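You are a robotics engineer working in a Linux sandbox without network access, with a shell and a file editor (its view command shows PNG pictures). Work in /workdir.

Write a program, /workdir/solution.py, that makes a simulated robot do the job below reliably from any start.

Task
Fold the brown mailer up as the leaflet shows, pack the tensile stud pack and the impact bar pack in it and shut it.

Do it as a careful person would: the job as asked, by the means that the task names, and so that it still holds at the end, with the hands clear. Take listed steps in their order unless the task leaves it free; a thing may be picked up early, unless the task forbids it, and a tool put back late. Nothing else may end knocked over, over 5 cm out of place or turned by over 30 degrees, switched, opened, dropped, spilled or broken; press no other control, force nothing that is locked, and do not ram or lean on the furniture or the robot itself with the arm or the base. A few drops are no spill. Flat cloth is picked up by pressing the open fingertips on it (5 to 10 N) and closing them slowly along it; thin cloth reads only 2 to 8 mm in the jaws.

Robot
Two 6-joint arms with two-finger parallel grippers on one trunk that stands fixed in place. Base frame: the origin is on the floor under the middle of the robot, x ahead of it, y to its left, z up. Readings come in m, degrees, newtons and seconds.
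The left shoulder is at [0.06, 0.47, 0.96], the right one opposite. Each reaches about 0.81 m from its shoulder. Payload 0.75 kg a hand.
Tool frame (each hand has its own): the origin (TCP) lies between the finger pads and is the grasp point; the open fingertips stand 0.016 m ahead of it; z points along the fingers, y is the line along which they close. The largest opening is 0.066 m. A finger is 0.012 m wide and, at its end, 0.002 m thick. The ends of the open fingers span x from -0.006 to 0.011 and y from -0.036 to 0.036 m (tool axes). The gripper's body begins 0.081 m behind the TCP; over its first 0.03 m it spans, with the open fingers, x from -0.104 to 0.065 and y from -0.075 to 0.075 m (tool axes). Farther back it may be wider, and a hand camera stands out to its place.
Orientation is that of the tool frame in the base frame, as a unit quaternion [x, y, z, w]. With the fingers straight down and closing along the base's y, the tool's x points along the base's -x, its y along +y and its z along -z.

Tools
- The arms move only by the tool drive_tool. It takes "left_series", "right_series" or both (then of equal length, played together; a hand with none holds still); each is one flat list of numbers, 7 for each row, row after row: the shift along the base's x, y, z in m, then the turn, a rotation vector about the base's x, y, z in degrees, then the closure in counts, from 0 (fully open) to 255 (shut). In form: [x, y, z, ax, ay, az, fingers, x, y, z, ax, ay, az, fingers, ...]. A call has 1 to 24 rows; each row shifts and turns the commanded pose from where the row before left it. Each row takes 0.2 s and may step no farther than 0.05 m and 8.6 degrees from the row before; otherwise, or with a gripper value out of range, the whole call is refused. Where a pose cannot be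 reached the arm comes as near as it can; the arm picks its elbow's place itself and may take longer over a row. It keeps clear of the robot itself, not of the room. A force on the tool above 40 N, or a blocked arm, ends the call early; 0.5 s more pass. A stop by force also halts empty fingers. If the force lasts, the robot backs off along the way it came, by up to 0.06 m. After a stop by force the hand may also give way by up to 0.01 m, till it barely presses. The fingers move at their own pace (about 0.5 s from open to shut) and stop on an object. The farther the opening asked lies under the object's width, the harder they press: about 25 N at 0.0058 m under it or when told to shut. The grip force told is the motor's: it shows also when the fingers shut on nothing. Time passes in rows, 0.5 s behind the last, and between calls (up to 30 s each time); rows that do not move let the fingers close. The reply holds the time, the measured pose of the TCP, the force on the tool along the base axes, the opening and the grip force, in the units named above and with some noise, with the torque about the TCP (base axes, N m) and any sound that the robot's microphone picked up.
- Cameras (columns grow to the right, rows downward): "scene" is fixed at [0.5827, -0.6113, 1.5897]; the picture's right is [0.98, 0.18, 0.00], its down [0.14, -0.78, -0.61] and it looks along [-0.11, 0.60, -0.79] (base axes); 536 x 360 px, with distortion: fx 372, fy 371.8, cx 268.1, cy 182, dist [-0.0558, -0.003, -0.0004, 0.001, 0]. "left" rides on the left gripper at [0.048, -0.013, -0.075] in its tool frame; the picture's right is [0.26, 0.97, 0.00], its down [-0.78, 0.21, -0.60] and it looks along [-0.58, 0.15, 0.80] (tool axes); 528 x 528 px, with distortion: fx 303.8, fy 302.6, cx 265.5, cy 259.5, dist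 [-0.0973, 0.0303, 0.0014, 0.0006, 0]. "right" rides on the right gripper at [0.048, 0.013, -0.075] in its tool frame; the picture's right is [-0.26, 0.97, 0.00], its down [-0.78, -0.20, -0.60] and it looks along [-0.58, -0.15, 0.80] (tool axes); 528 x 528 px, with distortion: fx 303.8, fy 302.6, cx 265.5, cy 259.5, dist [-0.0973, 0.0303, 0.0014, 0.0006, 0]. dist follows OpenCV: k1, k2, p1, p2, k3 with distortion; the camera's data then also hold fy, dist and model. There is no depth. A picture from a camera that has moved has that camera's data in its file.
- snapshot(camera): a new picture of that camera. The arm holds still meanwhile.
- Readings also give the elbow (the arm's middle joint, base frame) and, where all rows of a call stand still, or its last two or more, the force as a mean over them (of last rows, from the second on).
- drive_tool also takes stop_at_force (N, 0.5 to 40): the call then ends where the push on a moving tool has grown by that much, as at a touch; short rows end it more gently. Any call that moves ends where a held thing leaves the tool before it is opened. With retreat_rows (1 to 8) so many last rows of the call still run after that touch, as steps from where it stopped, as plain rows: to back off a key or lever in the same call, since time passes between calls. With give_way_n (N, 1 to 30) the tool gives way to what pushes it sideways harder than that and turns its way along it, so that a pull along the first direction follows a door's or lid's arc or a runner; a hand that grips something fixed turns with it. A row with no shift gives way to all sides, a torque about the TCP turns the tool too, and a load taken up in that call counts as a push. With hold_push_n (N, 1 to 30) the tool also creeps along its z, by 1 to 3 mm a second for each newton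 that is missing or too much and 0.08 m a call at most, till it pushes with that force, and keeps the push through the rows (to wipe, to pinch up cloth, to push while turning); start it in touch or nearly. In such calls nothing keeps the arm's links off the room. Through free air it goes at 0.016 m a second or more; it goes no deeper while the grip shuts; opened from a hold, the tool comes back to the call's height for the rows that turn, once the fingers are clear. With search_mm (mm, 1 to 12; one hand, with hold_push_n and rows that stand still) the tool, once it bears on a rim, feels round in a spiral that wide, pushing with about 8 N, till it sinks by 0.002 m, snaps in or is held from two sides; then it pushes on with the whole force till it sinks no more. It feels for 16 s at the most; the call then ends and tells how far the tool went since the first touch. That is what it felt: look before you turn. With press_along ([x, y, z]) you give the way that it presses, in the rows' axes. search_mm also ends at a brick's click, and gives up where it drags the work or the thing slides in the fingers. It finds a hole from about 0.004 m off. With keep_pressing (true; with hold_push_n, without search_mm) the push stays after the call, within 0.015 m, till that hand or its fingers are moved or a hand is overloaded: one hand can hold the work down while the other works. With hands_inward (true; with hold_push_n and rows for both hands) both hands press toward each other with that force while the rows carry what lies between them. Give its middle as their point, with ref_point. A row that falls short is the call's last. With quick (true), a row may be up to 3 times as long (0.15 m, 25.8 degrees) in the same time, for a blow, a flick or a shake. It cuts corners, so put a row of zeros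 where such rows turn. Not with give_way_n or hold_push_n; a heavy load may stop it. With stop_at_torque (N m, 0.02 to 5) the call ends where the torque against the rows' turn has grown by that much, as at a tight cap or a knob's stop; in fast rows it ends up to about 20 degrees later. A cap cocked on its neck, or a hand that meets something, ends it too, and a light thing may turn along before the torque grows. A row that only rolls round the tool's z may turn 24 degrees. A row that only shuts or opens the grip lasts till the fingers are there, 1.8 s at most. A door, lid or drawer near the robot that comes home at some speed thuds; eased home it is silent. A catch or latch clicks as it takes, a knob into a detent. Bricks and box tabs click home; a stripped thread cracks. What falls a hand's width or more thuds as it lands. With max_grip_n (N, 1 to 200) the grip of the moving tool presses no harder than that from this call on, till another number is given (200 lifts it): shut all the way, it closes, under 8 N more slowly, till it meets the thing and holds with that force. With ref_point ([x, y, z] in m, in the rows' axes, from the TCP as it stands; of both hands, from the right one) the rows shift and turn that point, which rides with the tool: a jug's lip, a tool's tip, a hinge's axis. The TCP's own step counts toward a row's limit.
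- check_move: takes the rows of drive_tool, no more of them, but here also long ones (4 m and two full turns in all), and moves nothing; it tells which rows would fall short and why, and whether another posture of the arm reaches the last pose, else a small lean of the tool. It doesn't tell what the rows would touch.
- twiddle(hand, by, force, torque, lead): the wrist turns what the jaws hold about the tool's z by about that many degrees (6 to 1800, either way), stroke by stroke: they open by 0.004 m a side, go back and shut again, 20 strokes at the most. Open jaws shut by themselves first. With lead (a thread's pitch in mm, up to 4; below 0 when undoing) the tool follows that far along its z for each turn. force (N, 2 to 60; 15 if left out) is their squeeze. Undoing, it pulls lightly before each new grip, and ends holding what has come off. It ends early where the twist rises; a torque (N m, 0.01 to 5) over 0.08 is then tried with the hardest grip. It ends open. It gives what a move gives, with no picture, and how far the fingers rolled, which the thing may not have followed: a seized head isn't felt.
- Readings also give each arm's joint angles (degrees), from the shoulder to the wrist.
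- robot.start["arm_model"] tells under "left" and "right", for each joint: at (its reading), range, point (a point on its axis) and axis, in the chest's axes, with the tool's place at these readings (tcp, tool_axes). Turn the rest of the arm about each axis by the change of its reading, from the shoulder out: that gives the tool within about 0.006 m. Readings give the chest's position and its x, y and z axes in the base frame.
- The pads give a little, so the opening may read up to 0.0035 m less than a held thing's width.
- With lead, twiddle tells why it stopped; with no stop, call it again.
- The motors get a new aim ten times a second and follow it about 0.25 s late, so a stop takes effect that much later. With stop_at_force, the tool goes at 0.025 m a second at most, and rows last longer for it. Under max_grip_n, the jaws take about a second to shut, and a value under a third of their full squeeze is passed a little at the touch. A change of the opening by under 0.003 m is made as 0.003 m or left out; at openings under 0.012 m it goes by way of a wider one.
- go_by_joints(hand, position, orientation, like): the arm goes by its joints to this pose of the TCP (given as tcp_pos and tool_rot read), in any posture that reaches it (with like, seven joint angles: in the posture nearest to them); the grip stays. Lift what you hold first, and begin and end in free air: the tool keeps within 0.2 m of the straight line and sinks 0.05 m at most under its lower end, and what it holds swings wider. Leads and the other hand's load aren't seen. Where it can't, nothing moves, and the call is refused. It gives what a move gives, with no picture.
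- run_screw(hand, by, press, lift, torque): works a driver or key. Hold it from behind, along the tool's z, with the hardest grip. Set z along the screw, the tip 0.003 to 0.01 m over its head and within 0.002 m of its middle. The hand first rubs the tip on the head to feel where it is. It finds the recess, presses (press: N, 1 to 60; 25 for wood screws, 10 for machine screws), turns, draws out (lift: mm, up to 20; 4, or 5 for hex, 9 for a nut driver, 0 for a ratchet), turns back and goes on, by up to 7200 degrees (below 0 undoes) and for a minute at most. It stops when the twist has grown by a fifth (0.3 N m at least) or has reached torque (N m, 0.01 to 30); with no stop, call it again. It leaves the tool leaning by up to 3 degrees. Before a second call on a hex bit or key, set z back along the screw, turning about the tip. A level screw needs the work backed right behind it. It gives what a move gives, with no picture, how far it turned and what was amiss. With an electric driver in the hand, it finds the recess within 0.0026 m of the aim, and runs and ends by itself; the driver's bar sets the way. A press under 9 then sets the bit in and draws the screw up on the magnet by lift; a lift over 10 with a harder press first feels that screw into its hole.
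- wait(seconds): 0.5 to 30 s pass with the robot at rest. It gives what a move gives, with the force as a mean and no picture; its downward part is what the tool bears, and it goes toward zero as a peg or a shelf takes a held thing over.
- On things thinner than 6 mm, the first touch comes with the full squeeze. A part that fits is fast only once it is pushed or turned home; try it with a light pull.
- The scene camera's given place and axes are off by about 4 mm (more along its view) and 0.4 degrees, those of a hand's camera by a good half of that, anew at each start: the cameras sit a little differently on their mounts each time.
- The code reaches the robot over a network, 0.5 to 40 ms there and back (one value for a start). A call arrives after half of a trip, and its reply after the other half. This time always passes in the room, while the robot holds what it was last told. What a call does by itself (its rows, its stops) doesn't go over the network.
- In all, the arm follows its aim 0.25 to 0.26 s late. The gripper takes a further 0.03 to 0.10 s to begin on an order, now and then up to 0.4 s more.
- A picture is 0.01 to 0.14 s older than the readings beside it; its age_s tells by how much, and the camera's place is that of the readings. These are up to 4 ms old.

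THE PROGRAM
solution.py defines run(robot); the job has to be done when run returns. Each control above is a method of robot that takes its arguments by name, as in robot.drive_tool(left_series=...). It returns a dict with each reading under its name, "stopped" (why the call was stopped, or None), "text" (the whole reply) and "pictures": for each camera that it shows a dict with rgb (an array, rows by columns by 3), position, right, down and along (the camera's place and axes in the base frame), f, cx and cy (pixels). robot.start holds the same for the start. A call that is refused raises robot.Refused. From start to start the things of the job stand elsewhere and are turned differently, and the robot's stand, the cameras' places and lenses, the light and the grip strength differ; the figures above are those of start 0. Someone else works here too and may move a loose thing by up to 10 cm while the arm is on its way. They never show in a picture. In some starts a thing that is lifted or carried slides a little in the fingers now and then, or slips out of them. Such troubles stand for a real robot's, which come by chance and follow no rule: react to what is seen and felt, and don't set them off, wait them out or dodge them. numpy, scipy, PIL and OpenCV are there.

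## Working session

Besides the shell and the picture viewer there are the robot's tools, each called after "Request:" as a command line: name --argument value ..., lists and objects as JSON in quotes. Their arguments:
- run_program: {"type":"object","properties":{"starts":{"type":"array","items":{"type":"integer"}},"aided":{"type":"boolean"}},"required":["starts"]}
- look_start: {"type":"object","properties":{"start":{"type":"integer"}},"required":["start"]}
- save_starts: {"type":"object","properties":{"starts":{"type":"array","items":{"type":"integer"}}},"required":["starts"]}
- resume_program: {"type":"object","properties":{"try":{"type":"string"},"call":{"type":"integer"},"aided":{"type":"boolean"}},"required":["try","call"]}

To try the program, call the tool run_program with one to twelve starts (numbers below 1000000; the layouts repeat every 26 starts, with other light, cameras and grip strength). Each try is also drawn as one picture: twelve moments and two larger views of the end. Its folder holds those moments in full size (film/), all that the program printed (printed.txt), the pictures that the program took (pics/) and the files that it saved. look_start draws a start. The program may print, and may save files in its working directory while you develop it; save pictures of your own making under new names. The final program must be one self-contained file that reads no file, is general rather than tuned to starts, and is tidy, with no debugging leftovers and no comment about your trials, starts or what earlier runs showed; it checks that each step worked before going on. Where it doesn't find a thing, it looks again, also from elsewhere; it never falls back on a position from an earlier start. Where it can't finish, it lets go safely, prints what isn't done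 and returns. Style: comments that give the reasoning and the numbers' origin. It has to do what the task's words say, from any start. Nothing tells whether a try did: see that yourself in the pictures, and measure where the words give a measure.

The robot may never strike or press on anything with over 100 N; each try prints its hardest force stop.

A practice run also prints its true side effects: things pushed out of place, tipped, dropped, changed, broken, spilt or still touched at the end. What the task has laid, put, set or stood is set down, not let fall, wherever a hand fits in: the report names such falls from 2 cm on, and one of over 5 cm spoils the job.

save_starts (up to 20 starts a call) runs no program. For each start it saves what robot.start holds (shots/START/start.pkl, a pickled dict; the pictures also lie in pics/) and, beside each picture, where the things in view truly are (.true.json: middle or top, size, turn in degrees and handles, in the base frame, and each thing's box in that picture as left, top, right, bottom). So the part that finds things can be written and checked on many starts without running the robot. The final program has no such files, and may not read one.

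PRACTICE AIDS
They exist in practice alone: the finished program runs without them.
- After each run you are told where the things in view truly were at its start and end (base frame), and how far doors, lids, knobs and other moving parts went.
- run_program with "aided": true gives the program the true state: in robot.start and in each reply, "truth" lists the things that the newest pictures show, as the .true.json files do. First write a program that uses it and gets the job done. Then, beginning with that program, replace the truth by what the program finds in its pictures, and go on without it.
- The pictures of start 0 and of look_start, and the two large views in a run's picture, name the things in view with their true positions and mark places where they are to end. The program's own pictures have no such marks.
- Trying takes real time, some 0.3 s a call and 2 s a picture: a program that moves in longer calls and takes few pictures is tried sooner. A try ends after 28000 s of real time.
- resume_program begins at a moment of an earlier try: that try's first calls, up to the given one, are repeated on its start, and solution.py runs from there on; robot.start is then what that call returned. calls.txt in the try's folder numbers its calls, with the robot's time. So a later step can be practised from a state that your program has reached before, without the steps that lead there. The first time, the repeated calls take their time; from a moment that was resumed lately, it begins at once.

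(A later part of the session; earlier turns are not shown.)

```bash
cd /workdir && sed -n 330,650p src/h_packs.py; grep -n "^move\|  see\|=====\|FAILED\|  look" runs/116_start206/log.txt | cut -c1-170
```

```text
class Drag:
    """Shut fingers press on a pack's top near its leading rim and draw it along, since they grip it better than the
    board does. This serves where the pack's far side is out of reach."""

    effort, press = 12, 6

    def __init__(self, pack, direction, far):
        lead = min((pack.size[:2] / 2 - 13) / np.maximum(abs(direction @ pack.pose[:3, :2]), .01))
        self.point = pack.centre + direction * lead + EZ * pack.size[2] / 2
        self.direction, self.far = direction, far

    def motion(self, share=1.):
        return shift(self.direction * self.far * share)

    def way(self, cell):
        turns, pressing, drawing = turns_within(56), -EZ * self.press, (self.direction * .3 - EZ) * self.press
        return [Waypoint(apply(self.motion(share), self.point) + EZ * up, turns, normal=-EZ, things=cell.tall_things(),
                         cost=(1 + turns[:, 2, 2]) * 3, world=True, force=force @ cell.box[:3, :3])
                for share, up, force in ((0, 55, ZERO), (0, 12, ZERO), (0, 0, ZERO), (0, 0, pressing), (.2, 0, drawing),
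                                         (1, 0, drawing), (1, 0, ZERO), (1, 16, ZERO), (1, 55, ZERO))]


def nudges_of(pack):
    home = unit((SHOULDER['right'] - pack.centre) * LEVEL)
    return ([Nudge(pack, axis, side, end, *amount) for axis in (0, 1) for side in (1, -1) for end in (1, -1)
             for amount in ((12, 25), (22, 42), (32, 60), (45, 75))]
            + [Drag(pack, rot(EZ * bearing) @ home, far) for bearing in range(-90, 91, 30) for far in (25, 45, 70)])


Move = namedtuple('Move', 'kind pack route goal cost')


def free_places(cell, pack, points, yaws, solids):
    """Which of these places have room for the pack, well inside the bench's edges and wholly on or off the board."""
    top = pack.points[pack.points[:, 2] > 5] @ np.swapaxes(spin(EZ, yaws), 1, 2) + points[:, None]
    level = (lies_within(cell.board, BOARD_SIZE / 2 - 20, points)
             | (level_gap(top, cell.board, BOARD_SIZE / 2).min(1) > 8))
    x, y, _ = apply(inverse(cell.mat), points).T
    return (level & (y > BENCH_EDGE + 25) & (y < 100) & (x < BENCH_END - 40)
            & np.all([level_gap(top, *solid).min(1) > 0 for solid in solids], 0))


def beyond_reach(pack):
    """By how much a pack lies too far out to be grasped. The hand reaches farthest where it can lean along the pack."""
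    out = (pack.centre - SHOULDER['right']) * LEVEL
    return norm(out) + 120 * (unit(out) @ pack.pose[:3, 1]) ** 2 - 728


def best_nudge(cell, pack):
    """The nudge or drag that does most to bring a pack within reach and away from the other, or None."""
    other = other_pack(cell, pack)

    def trouble(moved):
        pairs = () if other.packed else ((moved, other), (other, moved))
        return (max(beyond_reach(moved), -60) + 2 * outside(norm((moved.centre - SHOULDER['right'])[:2]), high=700)
                + sum(3 * outside(finger_room(a, [b.solid]), 24) for a, b in pairs))

    options, best = [], None
    for nudge in nudges_of(pack):
        moved = pack.at(nudge.motion() @ pack.pose)
        free = free_places(cell, pack, moved.centre[None], vec(yaw_of(moved.pose)), [(cell.box, vec(110, 70, 0))])[0]
        if free and abs(rest_height(cell, moved.centre) - moved.centre[2]) < 5 and trouble(moved) < trouble(pack) - 8:
            gap = min(box_gap(apply(nudge.motion(share), pack.cloud), *other.solid).min() for share in (.5, 1))
            options.append((trouble(moved) + nudge.effort + 2 * outside(gap, 0), nudge))
    for merit, nudge in sorted(options, key=lambda option: option[0]):
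        if best and merit > best[0]:
            break
        route = plan_turning(cell, 'right', nudge.way(cell), (), [other.cloud], 15)
        merit += route.cost / 3 + 25 * (route.cost > BLOCKED)
        if all(cell.arms['right'].reaches(station.pose) for station in route) and (not best or merit < best[0]):
            best = merit, Move('nudge', pack, route, nudge.motion() @ pack.pose, route.cost)


def as_built(cell):
    """The cell as it will be when the packs go in."""
    if len(cell.latched) == 2:
        return cell
    later = copy.copy(cell)
    later.box = cell.lying_at(378, 51, -85)
    later.angles = {**dict.fromkeys(CREASES, 90.), **dict.fromkeys(('tuck',) + WINGS, 0.), 'lid': -20.}
    return later


def mailer_solids(cell):
    if cell.angles['back'] < 60:
        return []
    lid = cell.box @ pose(rot(EX * (cell.angles['back'] + cell.angles['lid'])), (0, BASE_Y, WALL_HEIGHT))
    return [Solid(cell.box, vec(100, 63, 60)), Solid(lid @ shift(EY * 86), vec(137, 86, 2))]


def grasp_costs(cell, points, yaws, things, tilts=(0,)):
    """The cost of each lean and flip of the grasp, for a pack at each of these places."""
    R = spin(EZ, yaws)[:, None] @ [grasp_turn(lean, tilt, flip) for lean in LEANS for flip in (1, -1) for tilt in tilts]
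    T = poses(R, points[:, None] - R @ PADS + EZ * 10).reshape(-1, 4, 4)
    cost, near = np.full(len(T), 999.), cell.arms['right'].chain.postures(T)[3] > 15
    if near.any():
        cost[near] = penalty(margins(cell, 'right', T[near], OPEN, avoid=(), things=things)[0])
    return (cost.reshape(len(points), -1, len(tilts)) + (vec(*tilts) / 4) ** 2).min(2) + np.repeat((LEANS / 35) ** 2, 2)


def setting_costs(cell, pack):
    """The cost of each lean and flip of the grasp where the pack is set down in the box."""
    goal = cell.box @ pack.place
    turns = [goal[:3, :3] @ grasp_turn(lean, 0, flip) for lean in LEANS for flip in (1, -1)]
    card = np.vstack([card_points(cell.box, cell.angles), other_pack(cell, pack).cloud])
    T = Waypoint(goal[:3, 3], turns, tip=PADS).T
    return penalty(margins(cell, 'right', T, pack.width + 7, card, avoid=(), things=())[0])


def lane(pack):
    """The room that the hand needs where it has to lean far to reach a pack."""
    home, far = (SHOULDER['right'] - pack.centre) * LEVEL, np.interp(beyond_reach(pack), (-50, -20), (0, 1))
    return Solid(pose(frame(EZ, home), pack.centre + unit(home) * 70 * far), vec(45, 80, 0) * far)


def with_finger_room(pack, longer=0.):
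    return Solid(pack.pose, pack.size / 2 + (8 + longer, 22, 0))


def spare_places(cell, pack, offset, solids):
    """Places (points, yaws) for the point of a pack that lies `offset` from its middle, out of the way of these solids
    and of the mailer's flaps now and later; and the cost of each grasp there once the mailer is built."""
    later, places = as_built(cell), grid((380, 671, 15), (-380, -59, 15), (0, 180, 20))
    places = places[norm(places[:, :2] - SHOULDER['right'][:2], axis=1) < 650]
    points, yaws = places * LEVEL, places[:, 2]
    points[:, 2] = rest_height(cell, points)
    solids = [*solids, (cell.box, vec(125, 85, 0)), (later.box @ shift(EY * 130), vec(150, 110, 0))]
    if later is not cell:
        solids += [(cell.box, vec(245, 145, 0)), (later.box, vec(255, 95, 0))]
    offsets = spin(EZ, yaws) @ offset
    free = np.all([free_places(cell, pack, points + offsets * sign, yaws, solids) for sign in (1, -1)], 0)
    for i in np.flatnonzero(free):
        free[i] = finger_room(pack.at(upright(points[i], yaws[i])), board_beside(cell, points[i])) > 22
    costs = [grasp_costs(cell, points[some], yaws[some], mailer_solids(later))
             for some in np.array_split(np.flatnonzero(free), free.sum() // 150 + 1) if len(some)]
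    return points[free], yaws[free], np.vstack([np.zeros((0, 2 * len(LEANS))), *costs])


def joint_cost(there, elsewhere):
    """The cost of the best grasp that serves at both ends. Half a turn of the pack reverses the order of the grasps."""
    return np.minimum((there + elsewhere).min(1), (there + elsewhere[::-1]).min(1))


def places_aside(cell, pack, held):
    """The best places that the pack can be carried to now by the point `held`, and from there into the box later."""
    later, other = as_built(cell), other_pack(cell, pack)

    def onward(costs, one):
        setting = setting_costs(later, one)
        return np.minimum(joint_cost(costs, setting - setting.min()), 40)

    offset = apply(inverse(pack.pose), held.centre)
    points, yaws, there = spare_places(cell, pack, offset, [with_finger_room(other), lane(other)])
    here = grasp_costs(cell, held.centre[None], vec(yaw_of(held.pose)), mailer_solids(cell), (-8, -4, 0, 4, 8))[0]
    total = joint_cost(there, here) + onward(there, pack) + norm(points - held.centre, axis=1) / 60
    if not (other.handy or other.packed):  # the bench is small, so a good place has to be left for the other pack
        *left_over, costs = spare_places(cell, other, ZERO, [])
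        costs = onward(costs, other)
        for i, place in enumerate(zip(points, yaws)):
            taken = with_finger_room(pack.at(upright(*place)), norm(offset) + 5)
            total[i] += costs[free_places(cell, other, *left_over, [taken])].min(initial=40)
    for _ in range(6):
        if total.min(initial=np.inf) < 150:
            i = total.argmin()
            yield upright(points[i], yaws[i])
            total[i] = np.inf
            total += 3 * (yaws == yaws[i])


def best_aside(cell, pack, cost_after):
    """The move aside after which the pack is best off, and that cost."""
    held, best = pack.by_near_end() if beyond_reach(pack) > -5 else pack, (np.inf, None)
    for goal in places_aside(cell, pack, held):
        path = carrying_path(held, goal[:3, 3], goal) + EZ * (max(goal[2, 3], pack.centre[2]) + 24)
        route = plan_carry(cell, held, goal, path, [other_pack(cell, pack)])
        if route.cost < 80:
            move = Move('aside', pack, route, goal, route.cost)
            best = min(best, (cost_after(pack.at(goal)), move), key=lambda option: option[0])
        if best[0] < 45:
            break
    return best


def choose_move(cell, pack):
    """The next thing to do so that the pack gets into the box."""
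    later, other = as_built(cell), other_pack(cell, pack)
    in_the_way = [other] if later is cell or pack is cell.packs[0] else []  # the first pack will be gone by then
    route = plan_packing(later, pack, in_the_way)
    direct = Move('in', pack, route, later.box @ pack.place, route.cost)
    if direct.cost < (BLOCKED if pack.moves > 1 else 70 if later is cell else 45):
        return direct
    after, aside = best_aside(cell, pack, lambda moved: plan_packing(later, moved, in_the_way).cost)
    if after < min(direct.cost - 10, BLOCKED):
        return aside
    if direct.cost < BLOCKED:
        return direct
    crowded = not other.packed and finger_room(pack, [other.solid]) < 10
    nudged = [pack, other] if crowded else [pack] * bool(beyond_reach(pack) > -60)
    nudge = min(filter(None, [best_nudge(cell, one) for one in nudged]), key=lambda move: move.cost, default=None)
    hemmed_in = not other.packed and distance(pack.pose, other.pose) < 160
    if hemmed_in and other.moves < 2 and not (nudge and nudge.cost < BLOCKED):
        clearing = best_aside(cell, other, lambda moved: 0)[1]
        if clearing:
            return clearing
    return nudge if nudge and nudge.cost < 2 * BLOCKED else aside if aside and pack.moves < 3 else direct


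def push_to_back(cell, pack):
    """There is no room for a finger between a pack and the wall, so the long pack is set down in the middle, and two
    fingers side by side slide it squarely against the back wall."""
    hand, T = Hand(cell, 'right'), inverse(cell.box) @ pack.pose
    x, askew = np.clip(T[0, 3], -25, 25), wrap(yaw_of(T), 180)
    y = T[1, 3] - (pack.width / 2 + 24 * abs(sin(askew))) / cos(askew)
    turns = np.array([rot(EX * lean) @ rot(EY * tilt) @ frame(-EZ, EX * flip)
                      for lean in range(-20, 31, 5) for tilt in (-4, 0, 4) for flip in (1, -1)])
    way = [Waypoint((x, *point), turns, 44, normal=EY, cost=(turns[:, 0, 2] * 20) ** 2, things=cell.tall_things())
           for point in ((y - 3, 90), (y - 6, 36), (y - 6, 9), (16, 9), (5, 40), (0, 90))]
    route = hand.plan(way, most_turn=20)
    hand.arrive(route[:1])
    glance(cell, 'left')
    hand.follow(route[1:3], 80, free=True)
    hand.settle()
    hand.follow(route[3:4], 25, hold=1)
    hand.follow(route[4:], free=True)
    pack.pose = cell.box @ shift((x, 38, IN_BOX))
    pack.pushes += 1


def fetch(cell, pack):
    """Packs a pack if the mailer is ready for it; before that, only brings it to where it can be taken then."""
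    ready, other, other_stirred = len(cell.latched) == 2, other_pack(cell, pack), True
    if ready:
        look(cell, hands=['left'])  # that hand stays where it can watch the mailer
        if other.packed:
            other.pose = cell.box @ other.place
    else:
        Hand(cell, 'left').park()
    for _ in range(7):
        see_pack(cell, pack)
        if ready and lies_within(cell.box, (96, 67), pack.cloud).all():
            if pack is not cell.packs[0] or pack.pushes > 2 or apply(inverse(cell.box), pack.cloud)[:, 1].min() > 12.5:
                glance(cell, 'left')
                pack.packed, pack.place = True, inverse(cell.box) @ pack.pose
                return
            push_to_back(cell, pack)
            continue
        if other_stirred and not other.packed:
            see_pack(cell, other)
        move = choose_move(cell, pack)
        need(move.cost < 2 * BLOCKED, f'the {pack.name} cannot be reached')
        if move.kind == 'nudge':
            push_along(cell, move.route)
            move.pack.pose = move.goal
        elif move.kind == 'in' and not ready:
            pack.handy = True
            return
        else:
            carry(cell, move.pack, move.route)
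        other_stirred = move.kind == 'nudge' or move.pack is other


BOARD_PUSH = 35  # well under the 50 mm that the board may end out of its place


def folding_room(board):
    """How far the board stays from the mailer's open sides at the places where it is folded."""
    places = vec((345, 185, -62), (360, 70, -86))
    return level_gap(laid(places, *footprint(dict(back=85, front=85))), board, BOARD_SIZE / 2).min()


def room_made(cell):
    return folding_room(cell.board) > 0 or distance(cell.board, cell.board_home) > BOARD_PUSH - 7


def push_board(cell, merit, far, down=3):
    """Pushes the board by the middle of that side whose shift has most merit. The board is 10 mm thick and the hand
    may come to rest 5 mm too high, so the fingertips go nearly down to the bench."""
    normal, half = max(((cell.board[:3, k] * sign, BOARD_SIZE[k] / 2) for k in (0, 1) for sign in (1, -1)),
                       key=lambda side: merit(-side[0] * far))
    Hand(cell, 'left').park()
    step = -normal * far
    way = push_way(cell, cell.board[:3, 3] + normal * half, normal, lambda share: shift(step * share), 7.5, down)
    # The packs ride on the board, so a hand that keeps its orientation is as near to them at the end as all along.
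    push_along(cell, Hand(cell, 'right').plan(way, rigid=True, extra=[pack.cloud + step for pack in cell.packs]))
    cell.board = shift(step) @ cell.board


def make_room(cell):
    downs = iter((3, 5, 7))

    def push():
        before = cell.board
        push_board(cell, lambda way: folding_room(shift(way) @ before),
                   BOARD_PUSH - distance(before, cell.board_home), next(downs))
        pushed = shift((cell.board - before)[:3, 3])
        for pack in cell.packs:
            pack.pose = pushed @ pack.pose
            see_pack(cell, pack)  # this also shows where the board has truly got to
        cell.board_pushed = cell.board_pushed + (cell.board - before)[:3, 3]
        look(cell, slack=40)

    repeat_until(partial(room_made, cell), push, 3, 'the board does not move')


def restore_board(cell):
    """Undoes the push that made room, if the board has since got near the limit."""
    for name in HANDS:
        Hand(cell, name).park()
    check_board(cell, cell.snapshot('scene'))
    if cell.board_pushed.any() and distance(cell.board, cell.board_home) > 43:
        push_board(cell, lambda way: -way @ cell.board_pushed, min(norm(cell.board_pushed), BOARD_PUSH))
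        Hand(cell, 'right').park()


32:  see ten [558.  24. 757.] 153 in box [318. -60.  15.] mat [323. -46.  16.] board [536. -19. 153.] None
34:  see imp [516. -61. 757.] 153 in box [ 322. -156.   15.] mat [ 355. -136.   16.] board [537. -19. 153.] None
39:  look 84 box [306.9 228.9 -28.5] 
41:===== make room call 84 t 165
51:  see ten [588.   9. 757.] 154 in box [352. -58.  15.] mat [355. -34.  16.] board [568. -33. 155.] None
53:  see imp [546. -76. 757.] 154 in box [ 356. -154.   15.] mat [ 386. -125.   16.] board [567. -33. 154.] None
58:  look 106 box [306.8 229.  -28.5] 
61:===== bring the impact bar pack within reach call 106 t 196
64:  see imp [546. -77. 757.] 154 in box [ 356. -155.   15.] mat [ 387. -125.   16.] board [568. -34. 154.] None
66:  see ten [588.  10. 757.] 155 in box [351. -59.  15.] mat [354. -35.  16.] board [566. -34. 154.] None
67:move aside imp 5 [ 590. -230.  747.] 160
94:  see imp [ 606. -233.  747.] 159 in box [ 484. -263.    5.] mat [ 541. -192.    6.] board [566. -34. 154.] None
95:move in imp 12 [362.  19. 752.] 5
98:===== bring the tensile stud pack within reach call 141 t 245
102:  see ten [588.  11. 757.] 155 in box [351. -58.  15.] mat [354. -34.  16.] board [566. -33. 154.] None
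104:  see imp [ 606. -233.  747.] 159 in box [ 484. -264.    5.] mat [ 540. -192.    6.] board [566. -33. 154.] None
105:move nudge ten 49 [585. -50. 757.] -160
114:  see ten [581. -51. 757.] -157 in box [ 375. -116.   15.] mat [393. -82.  16.] board [567. -33. 155.] None
116:  see imp [ 606. -234.  747.] 159 in box [ 483. -264.    5.] mat [ 540. -193.    6.] board [567. -33. 155.] None
117:move nudge ten 2 [589. -66. 757.] -145
129:  see ten [593. -64. 757.] -142 in box [ 391. -121.   15.] mat [411. -83.  16.] board [567. -34. 154.] None
131:  see imp [ 606. -233.  747.] 159 in box [ 483. -264.    5.] mat [ 540. -192.    6.] board [567. -34. 154.] None
132:move aside ten 3 [ 575. -125.  757.] 0
155:  see ten [ 580. -124.  757.] 180 in box [ 409. -180.   15.] mat [ 444. -134.   16.] board [567. -33. 155.] None
156:move aside imp 0 [ 590. -230.  747.] 0
183:  see ten [ 580. -124.  757.] 180 in box [ 408. -180.   15.] mat [ 444. -134.   16.] board [567. -33. 155.] None
185:  see imp [ 590. -230.  747.] 180 in box [ 468. -268.    5.] mat [ 527. -201.    6.] board [567. -33. 155.] None
186:move aside ten 1 [ 575. -125.  757.] 0
208:  see ten [ 575. -125.  757.] 180 in box [ 404. -183.   15.] mat [ 441. -139.   16.] board [567. -34. 155.] None
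209:move aside ten 1 [ 575. -125.  757.] 0
230:  see ten [ 575. -125.  757.] 180 in box [ 404. -183.   15.] mat [ 441. -139.   16.] board [566. -35. 154.] None
231:move in ten 496 [373.  51. 752.] -85
232:FAILED 282 the tensile stud pack cannot be reached ['action:3612', 'fetch:3199', 'need:41']
241:  look 292 box [307.  228.9 -28.5] 
242:===== bring the tensile stud pack within reach call 292 t 466
245:  see ten [ 576. -125.  757.] 180 in box [ 405. -183.   15.] mat [ 442. -138.   16.] board [567. -35. 154.] None
247:  see imp [ 590. -230.  747.] 180 in box [ 468. -268.    5.] mat [ 527. -201.    6.] board [567. -35. 154.] None
248:move in ten 499 [373.  51. 752.] -85
249:FAILED 299 the tensile stud pack cannot be reached ['action:3612', 'fetch:3199', 'need:41']
258:  look 309 box [307.4 228.7 -28.5] 
283:  look 334 box [287.5 207.4 -33.7] 
305:  look 358 box [286.7 160.  -52. ] 
306:===== loosen the front wall call 358 t 576
339:  look 392 box [287.7 160.  -51.9] front=11
345:  look 399 box [287.4 160.  -51.9] front=11
348:===== raise the back wall call 399 t 634
384:  look 436 box [287.1 159.1 -51.5] front=11 back=5
401:  look 453 box [286.8 159.3 -51.5] front=13 back=25
425:  look 479 box [285.8 159.4 -51.2] front=13 back=83 lid=-16 lbe=-13 rbe=-13
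446:  look 500 box [340.  192.9 -65.9] front=14 back=83 lid=-18 lbe=-13 rbe=-13
447:===== raise the front wall call 500 t 830
477:  look 533 box [340.1 192.2 -65.7] front=85 back=81 lid=-18 lfe=-9 lbe=-13 rfe=-9 rbe=-14
497:  look 553 box [352.4 119.5 -81.3] front=85 back=80 lid=-18 lfe=-9 lbe=-13 rfe=-10 rbe=-14
515:  look 573 box [363.   66.  -89.1] front=85 back=77 lid=-18 lfe=-10 lbe=-14 rfe=-9 rbe=-13
516:===== fold the right ears in call 573 t 1006
538:  look 597 box [363.   66.3 -89. ] front=86 back=69 lid=-18 lfe=-10 lbe=-14 rfe=-9 rbe=89
553:  look 614 box [363.   66.6 -89.2] front=77 back=68 lid=-18 lfe=-10 lbe=-13 rfe=85 rbe=91
556:===== fold the left ears in call 614 t 1117
583:  look 643 box [362.2  65.6 -89. ] front=78 back=65 lid=-18 lfe=-10 lbe=88 rfe=86 rbe=91
602:  look 664 box [362.3  65.4 -89. ] front=76 back=65 lid=-18 lfe=93 lbe=89 rfe=86 rbe=91
605:===== roll the right wall in call 664 t 1247
637:  look 697 box [361.9  65.9 -88.9] front=75 back=65 lid=-18 lfe=93 lbe=90 rfe=86 rbe=90 riw=15
647:  look 707 box [361.8  65.8 -88.9] front=76 back=65 lid=-18 tuck=3 lfe=93 lbe=91 rfe=86 rbe=90 row=40 riw=18
656:  look 716 box [361.3  66.1 -88.8] front=76 back=65 lid=-18 lfe=94 lbe=92 rfe=85 rbe=90 row=40 riw=18
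660:  look 720 box [361.2  65.8 -89. ] front=83 back=86 lid=-21 lfe=94 lbe=93 rfe=85 rbe=90 row=40 riw=18
664:  look 724 box [361.2  66.  -88.9] front=86 back=88 lid=-22 lfe=95 lbe=93 rfe=84 rbe=90 row=40 riw=17
691:  look 751 box [375.9  79.8 -89. ] front=87 back=87 lid=-21 lfe=93 lbe=91 rfe=82 rbe=90 row=89 rwt=80 riw=99
694:===== roll the left wall in call 751 t 1385
716:  look 774 box [376.7  79.  -88.5] front=88 back=88 lid=-20 lfe=92 lbe=91 liw=14 rfe=90 rbe=90 row=89 rwt=80 riw=99
726:  look 784 box [376.7  79.  -88.6] front=88 back=88 lid=-20 lfe=92 lbe=90 low=42 liw=17 rfe=90 rbe=90 row=89 rwt=80 riw=99
750:  look 809 box [381.5  54.3 -88.3] front=89 back=89 lid=-20 lfe=92 lbe=90 low=88 lwt=80 liw=99 rfe=90 rbe=90 row=89 rwt=80 riw=99
753:===== pack the tensile stud pack call 809 t 1480
757:  look 813 box [381.9  53.9 -88.3] front=89 back=88 lid=-19 lfe=90 lbe=90 low=88 lwt=80 liw=99 rfe=90 rbe=90 row=89 rwt=80 riw=99
759:  see ten [ 576. -125.  757.] 180 in box [185. 189.  15.] mat [ 442. -138.   17.] board [567. -36. 155.] None
761:  see imp [ 590. -230.  747.] 180 in box [290. 200.   5.] mat [ 527. -201.    6.] board [567. -36. 155.] None
762:move in ten 597 [377.  54. 752.] -88
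763:FAILED 819 the tensile stud pack cannot be reached ['action:3612', 'fetch:3199', 'need:41']
772:  look 829 box [381.8  54.3 -88.3] front=89 back=88 lid=-19 lfe=90 lbe=90 low=88 lwt=80 liw=99 rfe=90 rbe=90 row=89 rwt=80 riw=99
773:===== pack the tensile stud pack call 829 t 1505
777:  look 833 box [381.9  54.4 -88.2] front=89 back=88 lid=-19 lfe=90 lbe=90 low=88 lwt=80 liw=99 rfe=90 rbe=90 row=89 rwt=80 riw=99
779:  see ten [ 576. -126.  757.] 180 in box [186. 188.  15.] mat [ 443. -138.   16.] board [566. -36. 154.] None
781:  see imp [ 590. -230.  747.] 180 in box [290. 199.   5.] mat [ 527. -201.    6.] board [566. -36. 154.] None
782:move in ten 594 [377.  54. 752.] -88
783:FAILED 839 the tensile stud pack cannot be reached ['action:3612', 'fetch:3199', 'need:41']
792:  look 849 box [381.8  54.3 -88.3] front=89 back=88 lid=-19 lfe=90 lbe=90 low=88 lwt=80 liw=99 rfe=90 rbe=90 row=89 rwt=80 riw=99
806:  look 865 box [353.5  64.8 -78.1] front=90 back=88 lid=-20 lfe=90 lbe=90 low=88 lwt=80 liw=99 rfe=90 rbe=90 row=89 rwt=80 riw=99
807:===== pack the tensile stud pack call 865 t 1557
811:  look 869 box [353.5  64.7 -78.2] front=90 back=88 lid=-19 lfe=90 lbe=90 low=88 lwt=80 liw=99 rfe=90 rbe=90 row=89 rwt=80 riw=99
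814:  see ten [ 576. -126.  757.] 180 in box [232. 178.  15.] mat [ 442. -138.   16.] board [567. -36. 155.] None
816:  see imp [ 590. -230.  747.] 180 in box [337. 171.   5.] mat [ 527. -202.    6.] board [567. -36. 155.] None
817:move in ten 36 [349.  64. 752.] -78
844:  see ten [348.  63. 752.] -78 in box [ 0. -5. 10.] mat [ 148. -167.   11.] board [567. -36. 155.] None
854:  see ten [388.  73. 752.] -77 in box [-1. 36. 10.] mat [ 169. -132.   11.] board [567. -36. 155.] None
858:===== pack the impact bar pack call 921 t 1624
862:  look 925 box [354.1  65.  -78.3] front=90 back=88 lid=-20 lfe=90 lbe=90 low=88 lwt=80 liw=99 rfe=90 rbe=90 row=89 rwt=80 riw=99
864:  see imp [ 590. -230.  747.] 180 in box [336. 171.   5.] mat [ 527. -201.    6.] board [567. -36. 155.] None
865:move in imp 21 [342.  32. 752.] 12
885:  see imp [341.  33. 752.] -169 in box [ 29. -19.  10.] mat [ 165. -194.   11.] board [567. -36. 155.] None
889:===== fold the wings in call 952 t 1656
895:  look 959 box [354.2  64.9 -78.2] front=90 back=89 lid=-20 lfe=90 lbe=90 low=88 lwt=80 liw=99 rfe=90 rbe=90 row=89 rwt=80 riw=99
927:  look 995 box [352.8  65.4 -78.1] front=89 back=91 lid=52 lfe=90 lbe=90 low=88 lwt=80 liw=99 lw=89 rfe=90 rbe=90 row=89 rwt=80 riw=99 rw=86
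932:===== tuck the flap in call 995 t 1768
953:  look 1018 box [351.2  64.  -77.5] front=89 back=91 lid=51 tuck=52 lfe=90 lbe=90 low=88 lwt=80 liw=99 lw=89 rfe=90 rbe=90 row=89 rwt=80 riw=99 rw=87
977:  look 1046 box [348.9  60.9 -75.8] front=90 back=91 lid=88 tuck=87 lfe=90 lbe=90 low=88 lwt=80 liw=99 lw=89 rfe=90 rbe=90 row=89 rwt=80 riw=99 rw=87
980:===== shut the lid call 1046 t 1878
993:  look 1062 box [348.8  61.1 -75.8] front=88 back=92 lid=87 tuck=89 lfe=90 lbe=90 low=88 lwt=80 liw=99 lw=89 rfe=90 rbe=90 row=89 rwt=80 riw=99 rw=87
```

```bash
cd /workdir && cat src/c_planner.py | sed -n 1,380p; ls runs/116_start206/*.pkl; ls dev
```

```text
# ----------------------------------------------------------------------------------------------------------------------
# Planning. A move prescribes where a fingertip goes; the planner chooses how the hand leans and rolls on the way.
# ----------------------------------------------------------------------------------------------------------------------

# The hand in the tool frame, from the robot's description and its pictures: as balls (x, y, z, radius) for coarse
# tests, where a finger's y counts from its pad, and as boxes (centre, half size) for tests against the card.
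FINGER_BALLS = vec((4.5, 1.5, 12, 4), (4.5, 4, -2, 9), (2, 9, -22, 15), (-12, 13, -46, 15), (12, 13, -46, 15),
                   (0, 13, -66, 20))
BODY_BALLS = vec(*[(0, y, -88, 24) for y in (-56, -20, 20, 56)], (48, 0, -77, 22), (-45, 0, -108, 30),
                 (-78, 0, -108, 30), (0, 0, -120, 34), (0, 0, -160, 36), (0, 0, -200, 36))
FOREARM_BALLS = vec(.17, .34, .5, .67, .84, 1)  # shares of the way from the wrist to the elbow
RADII = np.r_[FINGER_BALLS[:, 3], FINGER_BALLS[:, 3], BODY_BALLS[:, 3], [32] * 6]
BODY_BOXES = np.float32([(0, 0, -87.5, 25, 75, 12.5), (45, 0, -77, 20, 28, 15), (-64.5, 0, -110, 39.5, 28, 29.5),
                         (0, 0, -165, 32, 36, 65)])
# Shut fingers form a pyramid: the corners of its blunt tip (from TIP), and the directions of its four edges.
TIP_CORNERS = vec(*[(x, y, 16) for x in (0, 9.5) for y in (-2, 2)]) - TIP
FINGER_EDGES = vec(*[(u, v, -1) for u in (-.42, .27) for v in (-.39, .39)])
TRUNK_PLATE = Solid(shift((30, 0, 800)), vec(150, 600, 30))  # carries both arms; the blank may reach under it
PLATE_EDGE = 180
# How far each ball has to keep from that plate. The robot allows more room for the camera, the body's fifth ball.
PLATE_BERTH = np.where(np.arange(len(RADII)) == 2 * len(FINGER_BALLS) + 4, 12, 6)

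# Each margin (mm or degrees) costs nothing from this size on, 10 where it is used up, and another 100 beyond.
COMFORT = dict(mount=30, elbow=10, reach=30, limit=13, wrist=20, plate=25, bench=15, things=25, arms=35, body=25,
               finger=9, flank=12, pack=12)
BLOCKED = 100


def penalty(margins):
    """Fingers may brush card by 5 mm, as it gives way."""
    return sum(10 * np.maximum(1 - margin / COMFORT[name], 0) ** 2 + BLOCKED * (margin < -5 * (name == 'finger'))
               for name, margin in margins.items())


def downward_turns(most_lean, step, roll_step):
    """Tool orientations spread evenly over a cone about straight down."""
    turns = []
    for lean in range(0, most_lean + 1, step):
        count = max(1, round(360 * sin(lean) / step))
        turns += [rot(heading(azimuth + 90) * lean) @ spin(EZ, np.arange(0, 360, roll_step)) @ DOWN
                  for azimuth in np.arange(count) * 360 / count]
    return np.concatenate(turns)


def lean_of(R):
    return np.degrees(np.arccos(np.clip(-R[..., 2, 2], -1, 1)))


ANY_TURN = downward_turns(72, 9, 15)


def turns_within(lean):
    return ANY_TURN[lean_of(ANY_TURN) < lean]


def arm_balls(arm, T, opening):
    """The centres of an arm's balls for each tool pose, with the joint angles and the reach to spare."""
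    q, wrist, elbow, spare = arm.chain.postures(T)
    finger = FINGER_BALLS[:, :3] + EY * opening / 2
    hand = np.vstack([finger, finger * (1, -1, 1), BODY_BALLS[:, :3]]) @ np.swapaxes(T[:, :3, :3], 1, 2)
    forearm = wrist[:, None] + (elbow - wrist)[:, None] * FOREARM_BALLS[:, None]
    return np.concatenate([hand + T[:, None, :3, 3], forearm], 1), q, spare


def swept_balls(arm, states):
    """The room that an arm takes in these states (tool pose, opening), thinned to one ball in 14 mm."""
    balls = np.vstack([np.c_[arm_balls(arm, T[None], opening)[0][0], RADII] for T, opening in states])
    return balls[np.unique(np.round(balls / (14, 14, 14, 6)), axis=0, return_index=True)[1]]


def hand_gaps(T, opening, points):
    """For each tool pose, how far the fingers and the gripper's body stay from card through these points."""
    if len(points):
        points = points[norm(points - T[:, :3, 3].mean(0), axis=1) < 290]
    if not len(points):
        return np.full((2, len(T)), 99.)
    R, points = np.float32(T[:, :3, :3]), np.float32(points - T[0, :3, 3])  # single precision, for speed
    origins = np.float32(np.einsum('ni,nij->jn', T[:, :3, 3] - T[0, :3, 3], T[:, :3, :3]))
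    x, y, z = (R[:, :, k] @ points.T - origins[k][:, None] for k in range(3))
    y = abs(y)
    thick, back = y - np.float32(opening / 2), 16 - z
    finger = np.maximum(-thick, -back)
    for face in ((thick - 2 - .39 * back) / 1.073, (x - 10 - .27 * back) / 1.036, (-x - .5 - .42 * back) / 1.085,
                 np.maximum(thick, abs(x)) - 27, back - 97):
        np.maximum(finger, face, out=finger)
    body = np.min([np.maximum(np.maximum(abs(x - box[0]) - box[3], y - box[4]), abs(z - box[2]) - box[5]).min(1)
                   for box in BODY_BOXES], 0)
    return np.array([finger.min(1), body]) - SKIN


def margins(cell, hand, T, opening, card=(), touched=(), avoid=None, things=None, push=ZERO, rank=None):
    """How much room the arm has at each tool pose. Returns the margins, the joint angles and the poses' indices.

    `card` and `touched` are points to keep clear of and points that the fingertips work on. `avoid` holds balls of the
    other arm and `things` holds solids; both default to what is there now. With `rank`, a cost for each pose, only the
    more promising poses get the dearer tests.
    """
    arm, other = cell.arms[hand], cell.arms[OTHER[hand]]
    centres, q, spare = arm_balls(arm, T, opening)
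    low, high = arm.chain.limits.T + arm.offset
    fingers = 2 * len(FINGER_BALLS)

    def gap_to(solid, offset=ZERO, berth=0):
        return (box_gap(centres + offset, *solid) - RADII - berth).min(1)

    def keep_best(count):
        nonlocal found, kept, centres
        if rank is not None and len(kept) > count:
            best = np.argsort(penalty(found) + rank[kept])[:count]
            found, kept, centres = {name: value[best] for name, value in found.items()}, kept[best], centres[best]

    # The robot tests its commanded pose against its own body, and that pose leads the hand by a mm for each newton.
    plate = np.min([gap_to(TRUNK_PLATE, lead, PLATE_BERTH) for lead in [ZERO] + [push] * bool(push.any())], 0)
    found = dict(mount=(norm(centres[:, :-3, :2] - SHOULDER[hand][:2], axis=2) - RADII[:-3]).min(1) - 80,
                 elbow=160 - q[:, 2], wrist=q[:, 4] - 10, reach=spare - 12, plate=plate - cell.wariness,
                 limit=np.minimum(q - low, high - q).min(1) - 1,
                 bench=(centres[:, fingers:, 2] - RADII[fingers:]).min(1) - cell.box[2, 3])
    things = cell.tall_things() + cell.low_things() if things is None else things
    if things:
        found['things'] = np.min([gap_to(thing) for thing in things], 0)
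    kept = np.arange(len(T))
    keep_best(1500)
    avoid = swept_balls(other, [(other.goal, other.goal_opening)]) if avoid is None else avoid
    if len(avoid):
        A, B = centres.reshape(-1, 3), avoid[:, :3]
        apart = np.sqrt(np.maximum((A * A).sum(1)[:, None] + (B * B).sum(1) - 2 * A @ B.T, 0)) - avoid[:, 3]
        found['arms'] = (apart.min(1).reshape(len(centres), -1) - RADII).min(1) - cell.wariness / 2
    keep_best(900)
    finger, body = hand_gaps(T[kept], opening, card)
    flank, body_on_touched = hand_gaps(T[kept], opening, touched)
    found.update(finger=finger, body=np.minimum(body, body_on_touched) - 2, flank=flank + 12)
    return found, q[kept], kept


class Waypoint:
    """A place for a point of the tool, with all the orientations that may be chosen there.

    point    in the box frame; in that of `box` if the mailer will lie there, or in the base frame if `world` is set
    turns    the orientations, and `cost` what each is worth avoiding
    tip      the tool's point that goes there; with `normal`, the fingertip's corner that is foremost along it
    back     how far the hand stays back along its fingers
    angles   creases that will have changed by then; `touch` names the panels worked on, `ignore` those held
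    """

    def __init__(self, point, turns=ANY_TURN, opening=0., tip=TIP, normal=None, cost=0., angles=None, touch=(),
                 ignore=(), back=0., force=ZERO, things=None, box=None, world=False):
        self.R = R = np.asarray(turns)
        self.opening, self.force, self.cost = opening, force, cost + np.zeros(len(R))
        self.angles, self.touch, self.ignore = angles or {}, touch, ignore
        self.things, self.box, self.world = things, box, world
        self.tip = np.broadcast_to(np.asarray(tip, float), (len(R), 3))
        self.point = point - back * R[:, :, 2]
        if normal is not None:
            self.point = self.point - np.outer((normal @ R @ TIP_CORNERS.T).max(1), normal)
        self.T = poses(R, self.point - np.einsum('nij,nj->ni', R, self.tip))

    def mailer_pose(self, cell):
        return cell.box if self.box is None else self.box

    def origin(self, cell):
        return IDENTITY if self.world else self.mailer_pose(cell)

    def surroundings(self, cell, extra):
        """The arguments that `margins` needs for this waypoint, apart from those about the card; and those."""
        box, angles = self.mailer_pose(cell), cell.angles_with(self.angles)
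        others = [name for name in CREASES if name not in self.touch and name not in self.ignore]
        push = cell.box[:3, :3] @ self.force * (norm(self.force) > 11)
        return (dict(opening=self.opening, things=self.things, push=push),
                dict(card=np.vstack([card_points(box, angles, others), *extra]),
                     touched=card_points(box, angles, self.touch)))


class Station:
    """A waypoint with its orientation chosen."""

    def __init__(self, cell, waypoint, index):
        self.cell, self.waypoint, self.index = cell, waypoint, index
        self.R, self.point, self.tip = waypoint.R[index], waypoint.point[index], waypoint.tip[index]
        self.opening, self.force, self.angles = waypoint.opening, waypoint.force, waypoint.angles

    @property
    def pose(self):
        return self.waypoint.origin(self.cell) @ self.waypoint.T[self.index]


class Route(list):
    """The stations of a move, and the cost of the margins used up along it."""

    def __init__(self, cell, waypoints, choices, cost):
        super().__init__(Station(cell, waypoint, index) for waypoint, index in zip(waypoints, choices))
        self.cost = cost


def plan_turning(cell, hand, waypoints, avoid=None, extra=(), most_turn=30.):
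    """The chain of orientations that keeps best clear and turns least, found by dynamic programming."""
    layers = []
    total = last_q = last_R = None
    for waypoint in waypoints:
        near, card = waypoint.surroundings(cell, extra)
        T = waypoint.origin(cell) @ waypoint.T
        found, q, kept = margins(cell, hand, T, avoid=avoid, rank=waypoint.cost, **near, **card)
        cost, R, before = penalty(found) + waypoint.cost[kept], waypoint.R[kept].reshape(-1, 9), None
        if layers:
            turn = np.degrees(np.arccos(np.clip((R @ last_R.T - 1) / 2, -1, 1)))
            roll = np.max([abs(q[:, j, None] - last_q[:, j]) for j in (3, 5)], 0)  # the wrist mustn't flip
            ways = total + (turn / 12) ** 2 + (roll / 40) ** 2 + 200 * (turn > most_turn) + 200 * (roll > 60)
            before, cost = ways.argmin(1), cost + ways.min(1)
        total, last_q, last_R = cost, q, R
        layers.append((kept, before))
    choices, i = [], total.argmin()
    for kept, before in layers[::-1]:
        choices.insert(0, kept[i])
        i = None if before is None else before[i]
    return Route(cell, waypoints, choices, total.min())


def plan_rigid(cell, hand, waypoints, avoid=None, extra=()):
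    """The one choice, the same index at every waypoint, that keeps best clear: for grasps and straight moves."""
    scenes = [(waypoint.origin(cell) @ waypoint.T, *waypoint.surroundings(cell, extra)) for waypoint in waypoints]
    own_cost = sum(waypoint.cost for waypoint in waypoints)
    # The cheap tests alone give a lower bound, so that the dear ones can stop early.
    bound = own_cost + sum(penalty(margins(cell, hand, T, avoid=(), **near)[0]) for T, near, _ in scenes)
    best, choice = np.inf, None
    for batch in np.array_split(np.argsort(bound), len(bound) // 400 + 1):
        if choice is not None and bound[batch[0]] >= min(best, 150):
            break
        found, q, _ = zip(*[margins(cell, hand, T[batch], avoid=avoid, **near, **card) for T, near, card in scenes])
        cost = own_cost[batch] + sum(map(penalty, found)) + 200 * (abs(np.diff(q, axis=0)).max(2) > 60).sum(0)
        if cost.min() < best:
            best, choice = cost.min(), batch[cost.argmin()]
    return Route(cell, waypoints, [choice] * len(waypoints), best)


# Ways round for a move through free air: their cost, how far they rise, and how far they draw in to the shoulder.
DETOURS = ((0, 0, 0), (1, 60, 0), (2, 60, 80), (2.5, 130, 40), (3, 130, 140), (3.5, 130, -40), (4, 200, 120),
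           (4.5, 60, 200), (5, 260, 200), (5.5, 200, -80))


def joint_path(cell, hand, target, opening, speed):
    """The joint angles of the plainest way to the target that keeps clear of everything."""
    arm = cell.arms[hand]
    chain, card = arm.chain, card_points(cell.box, cell.angles)
    first, last = arm.q_goal + arm.offset, chain.solve(target, chain.posture(target))[0]
    options = []
    for cost, rise, draw in DETOURS:
        aloft = [chain.posture(shift(EZ * rise + draw * unit((SHOULDER[hand] - T[:3, 3]) * LEVEL)) @ T)
                 for T in (arm.goal, target) if rise]
        path = [first]
        for q in (*aloft, last):
            # Joints near the shoulder count more, as they swing more of the arm.
            seconds = 1.3 * (abs(q - path[-1]) * (1.9, 1.9, 1.5, 1.2, 1.2, 1)).max() / speed
            path += list(np.linspace(path[-1], q, int(seconds / ROW_TIME) + 2)[1:])
        found = margins(cell, hand, np.array([chain.pose(q) for q in path[1:]]), opening, card)[0]
        found['body'] = np.minimum(found['body'], found.pop('finger'))
        options.append((penalty({name: margin.min() for name, margin in found.items()}) + cost, path))
        if min(option[0] for option in options) <= cost + .5:
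            break
    return min(options, key=lambda option: option[0])[1]


class Hand:
    """The moves of one hand. Points and forces are in the box frame."""

    def __init__(self, cell, name):
        self.cell, self.name, self.arm = cell, name, cell.arms[name]

    @property
    def other(self):
        return Hand(self.cell, OTHER[self.name])

    @property
    def point(self):
        return apply(inverse(self.cell.box) @ self.arm.pose, self.arm.point)

    @property
    def aim(self):
        return apply(inverse(self.cell.box) @ self.arm.goal, self.arm.point)

    @property
    def R(self):
        return self.cell.box[:3, :3].T @ self.arm.goal[:3, :3]

    @property
    def force(self):
        return self.cell.box[:3, :3].T @ self.arm.force

    def pose_at(self, point, R=None):
        R = self.R if R is None else R
        return self.cell.box @ pose(R, point - R @ self.arm.point)

    def room_for(self, stations):
        return swept_balls(self.arm, [(station.pose, station.opening) for station in stations])

    def plan(self, waypoints, rigid=False, **options):
        route = (plan_rigid if rigid else plan_turning)(self.cell, self.name, waypoints, **options)
        need(route.cost < BLOCKED + 10 * len(route), f'there is no room for the {self.name} hand', NoRoom)
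        return route

    def move(self, *goals, **options):
        self.cell.move({self.name: [goal if isinstance(goal, Goal) else Goal(goal) for goal in goals]}, **options)

    def to(self, point, force=None, opening=None, speed=40, **options):
        self.move(Goal(self.pose_at(point), force, opening), speed=speed, **options)

    def follow(self, stations, speed=50, loaded=True, **options):
        self.arm.point = stations[-1].tip
        self.move(*[Goal(s.pose, s.force * loaded, s.opening) for s in stations], speed=speed, **options)

    def trace(self, stations, most, speed, load=ZERO):
        """Follows stations one by one, and learns from the joints' deflection what load their forces leave out."""
        for station in stations:
            force = station.force + load
            force = force * min(1, most / (norm(force) + 1e-9))
            self.arm.point = station.tip
            self.move(Goal(station.pose, force, station.opening), speed=speed, turn=25)
            load = force - station.force + .8 * (self.force - force)
        return load

    def travel(self, target, opening=None, speed=55.):
        """Goes to a pose through free air, by the joints, at `speed` degrees a second."""
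        arm = self.arm
        if arm.adrift:
            self.cell.anchor(self.name)
        opening = arm.goal_opening if opening is None else opening
        path = joint_path(self.cell, self.name, target, max(opening, arm.goal_opening), speed)
        arm.closure = closure_for(opening)
        rows = []
        # The last stretch slows down, so that the joints come to rest against their friction without overshooting.
        for q in path[1:-1] + [path[-2] + (path[-1] - path[-2]) * share for share in (.55, .85, 1)]:
            step = difference(arm.chain.pose(arm.q_goal), arm.chain.pose(q - arm.offset))
            count = int(max(norm(step[:3]) / 40, norm(step[3:]) / 7)) + 1
            rows += [arm.row_to_joints(row) for row in np.linspace(arm.q_goal, q - arm.offset, count + 1)[1:]]
        self.cell.drive({self.name: rows})
        arm.learn()

    def park(self):
        self.travel(PARK[self.name])

    def settle(self):
        arm = self.arm
        for _ in range(3):
            if arm.miss < 1.2:
                return
            self.cell.drive({self.name: [arm.row_to_joints(arm.q_goal)]})
            arm.stroke = arm.stroke + .3 * (arm.stroke > 0)  # any joint that was corrected counts as having moved
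            arm.learn()

    def arrive(self, stations):
        self.arm.point = stations[0].tip
        self.travel(stations[0].pose, stations[0].opening)
        if len(stations) > 1:
            self.follow(stations[1:], 80, free=True)
            self.settle()

    def leave(self, way=None):
        """Takes the push off and withdraws, along the fingers unless another way is given."""
        if self.cell.holder and self.cell.holder[0] == self.name:
            self.cell.holder = None
        way = -70 * self.R[:, 2] if way is None else vec(*way)
        self.move(Goal(self.pose_at(self.aim), ZERO), self.pose_at(self.aim + unit(way) * 15),
                  self.pose_at(self.aim + way), speed=80, free=True)

    def grip(self, opening, rows=3, **options):
        self.arm.closure = closure_for(opening)
        self.cell.drive({self.name: [self.arm.same_row()] * rows}, **options)

    def pinch(self, force=14):
        self.arm.pinching = True
        self.grip(0, 6, max_grip_n=force)
        for _ in range(3):  # the gripper is sometimes late
            if self.arm.squeeze < force * .4:
                self.grip(0)

    def release(self, opening=14):
        self.grip(opening, max_grip_n=200)
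        self.arm.pinching = False


runs/116_start206/state_1046.pkl
runs/116_start206/state_106.pkl
runs/116_start206/state_141.pkl
runs/116_start206/state_309.pkl
runs/116_start206/state_399.pkl
runs/116_start206/state_479.pkl
runs/116_start206/state_533.pkl
runs/116_start206/state_614.pkl
runs/116_start206/state_664.pkl
runs/116_start206/state_751.pkl
runs/116_start206/state_809.pkl
runs/116_start206/state_84.pkl
runs/116_start206/state_921.pkl
runs/116_start206/state_952.pkl
runs/116_start206/state_995.pkl
boards.pkl
boardtrack.py
bot.py
cal1.py
cal2.py
cal3.py
col.py
dry.py
dry2.py
e1.py
e10.py
e11.py
e12.py
e13.py
e14.py
e15.py
e16.py
e17.py
e18.py
e19.py
e2.py
e20.py
e21.py
e22.py
e23.py
e24.py
e25.py
e26.py
e3.py
e30.py
e31.py
e32.py
e33.py
e34.py
e35.py
e36.py
e37.py
e38.py
e39.py
e4.py
e40.py
e41.py
e42.py
e43.py
e44.py
e45.py
e46.py
e47.py
e48.py
e5.py
e50.py
e51.py
e52.py
e53.py
e54.py
e55.py
e56.py
e57.py
e58.py
e59.py
e6.py
e7.py
e8.py
e9.py
edge.py
geo.py
handview.py
id1.py
id2.py
id3.py
id4.py
id5.py
job.py
lib0.py
look.py
maps.py
maps2.py
maps3.py
mats.pkl
mont.py
off.py
ops.py
outline.py
packs.py
plan.py
plan2.py
prim.py
probe.py
regress.py
relook.py
res.py
resume.py
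see.py
stage.py
t1.py
util.py
```

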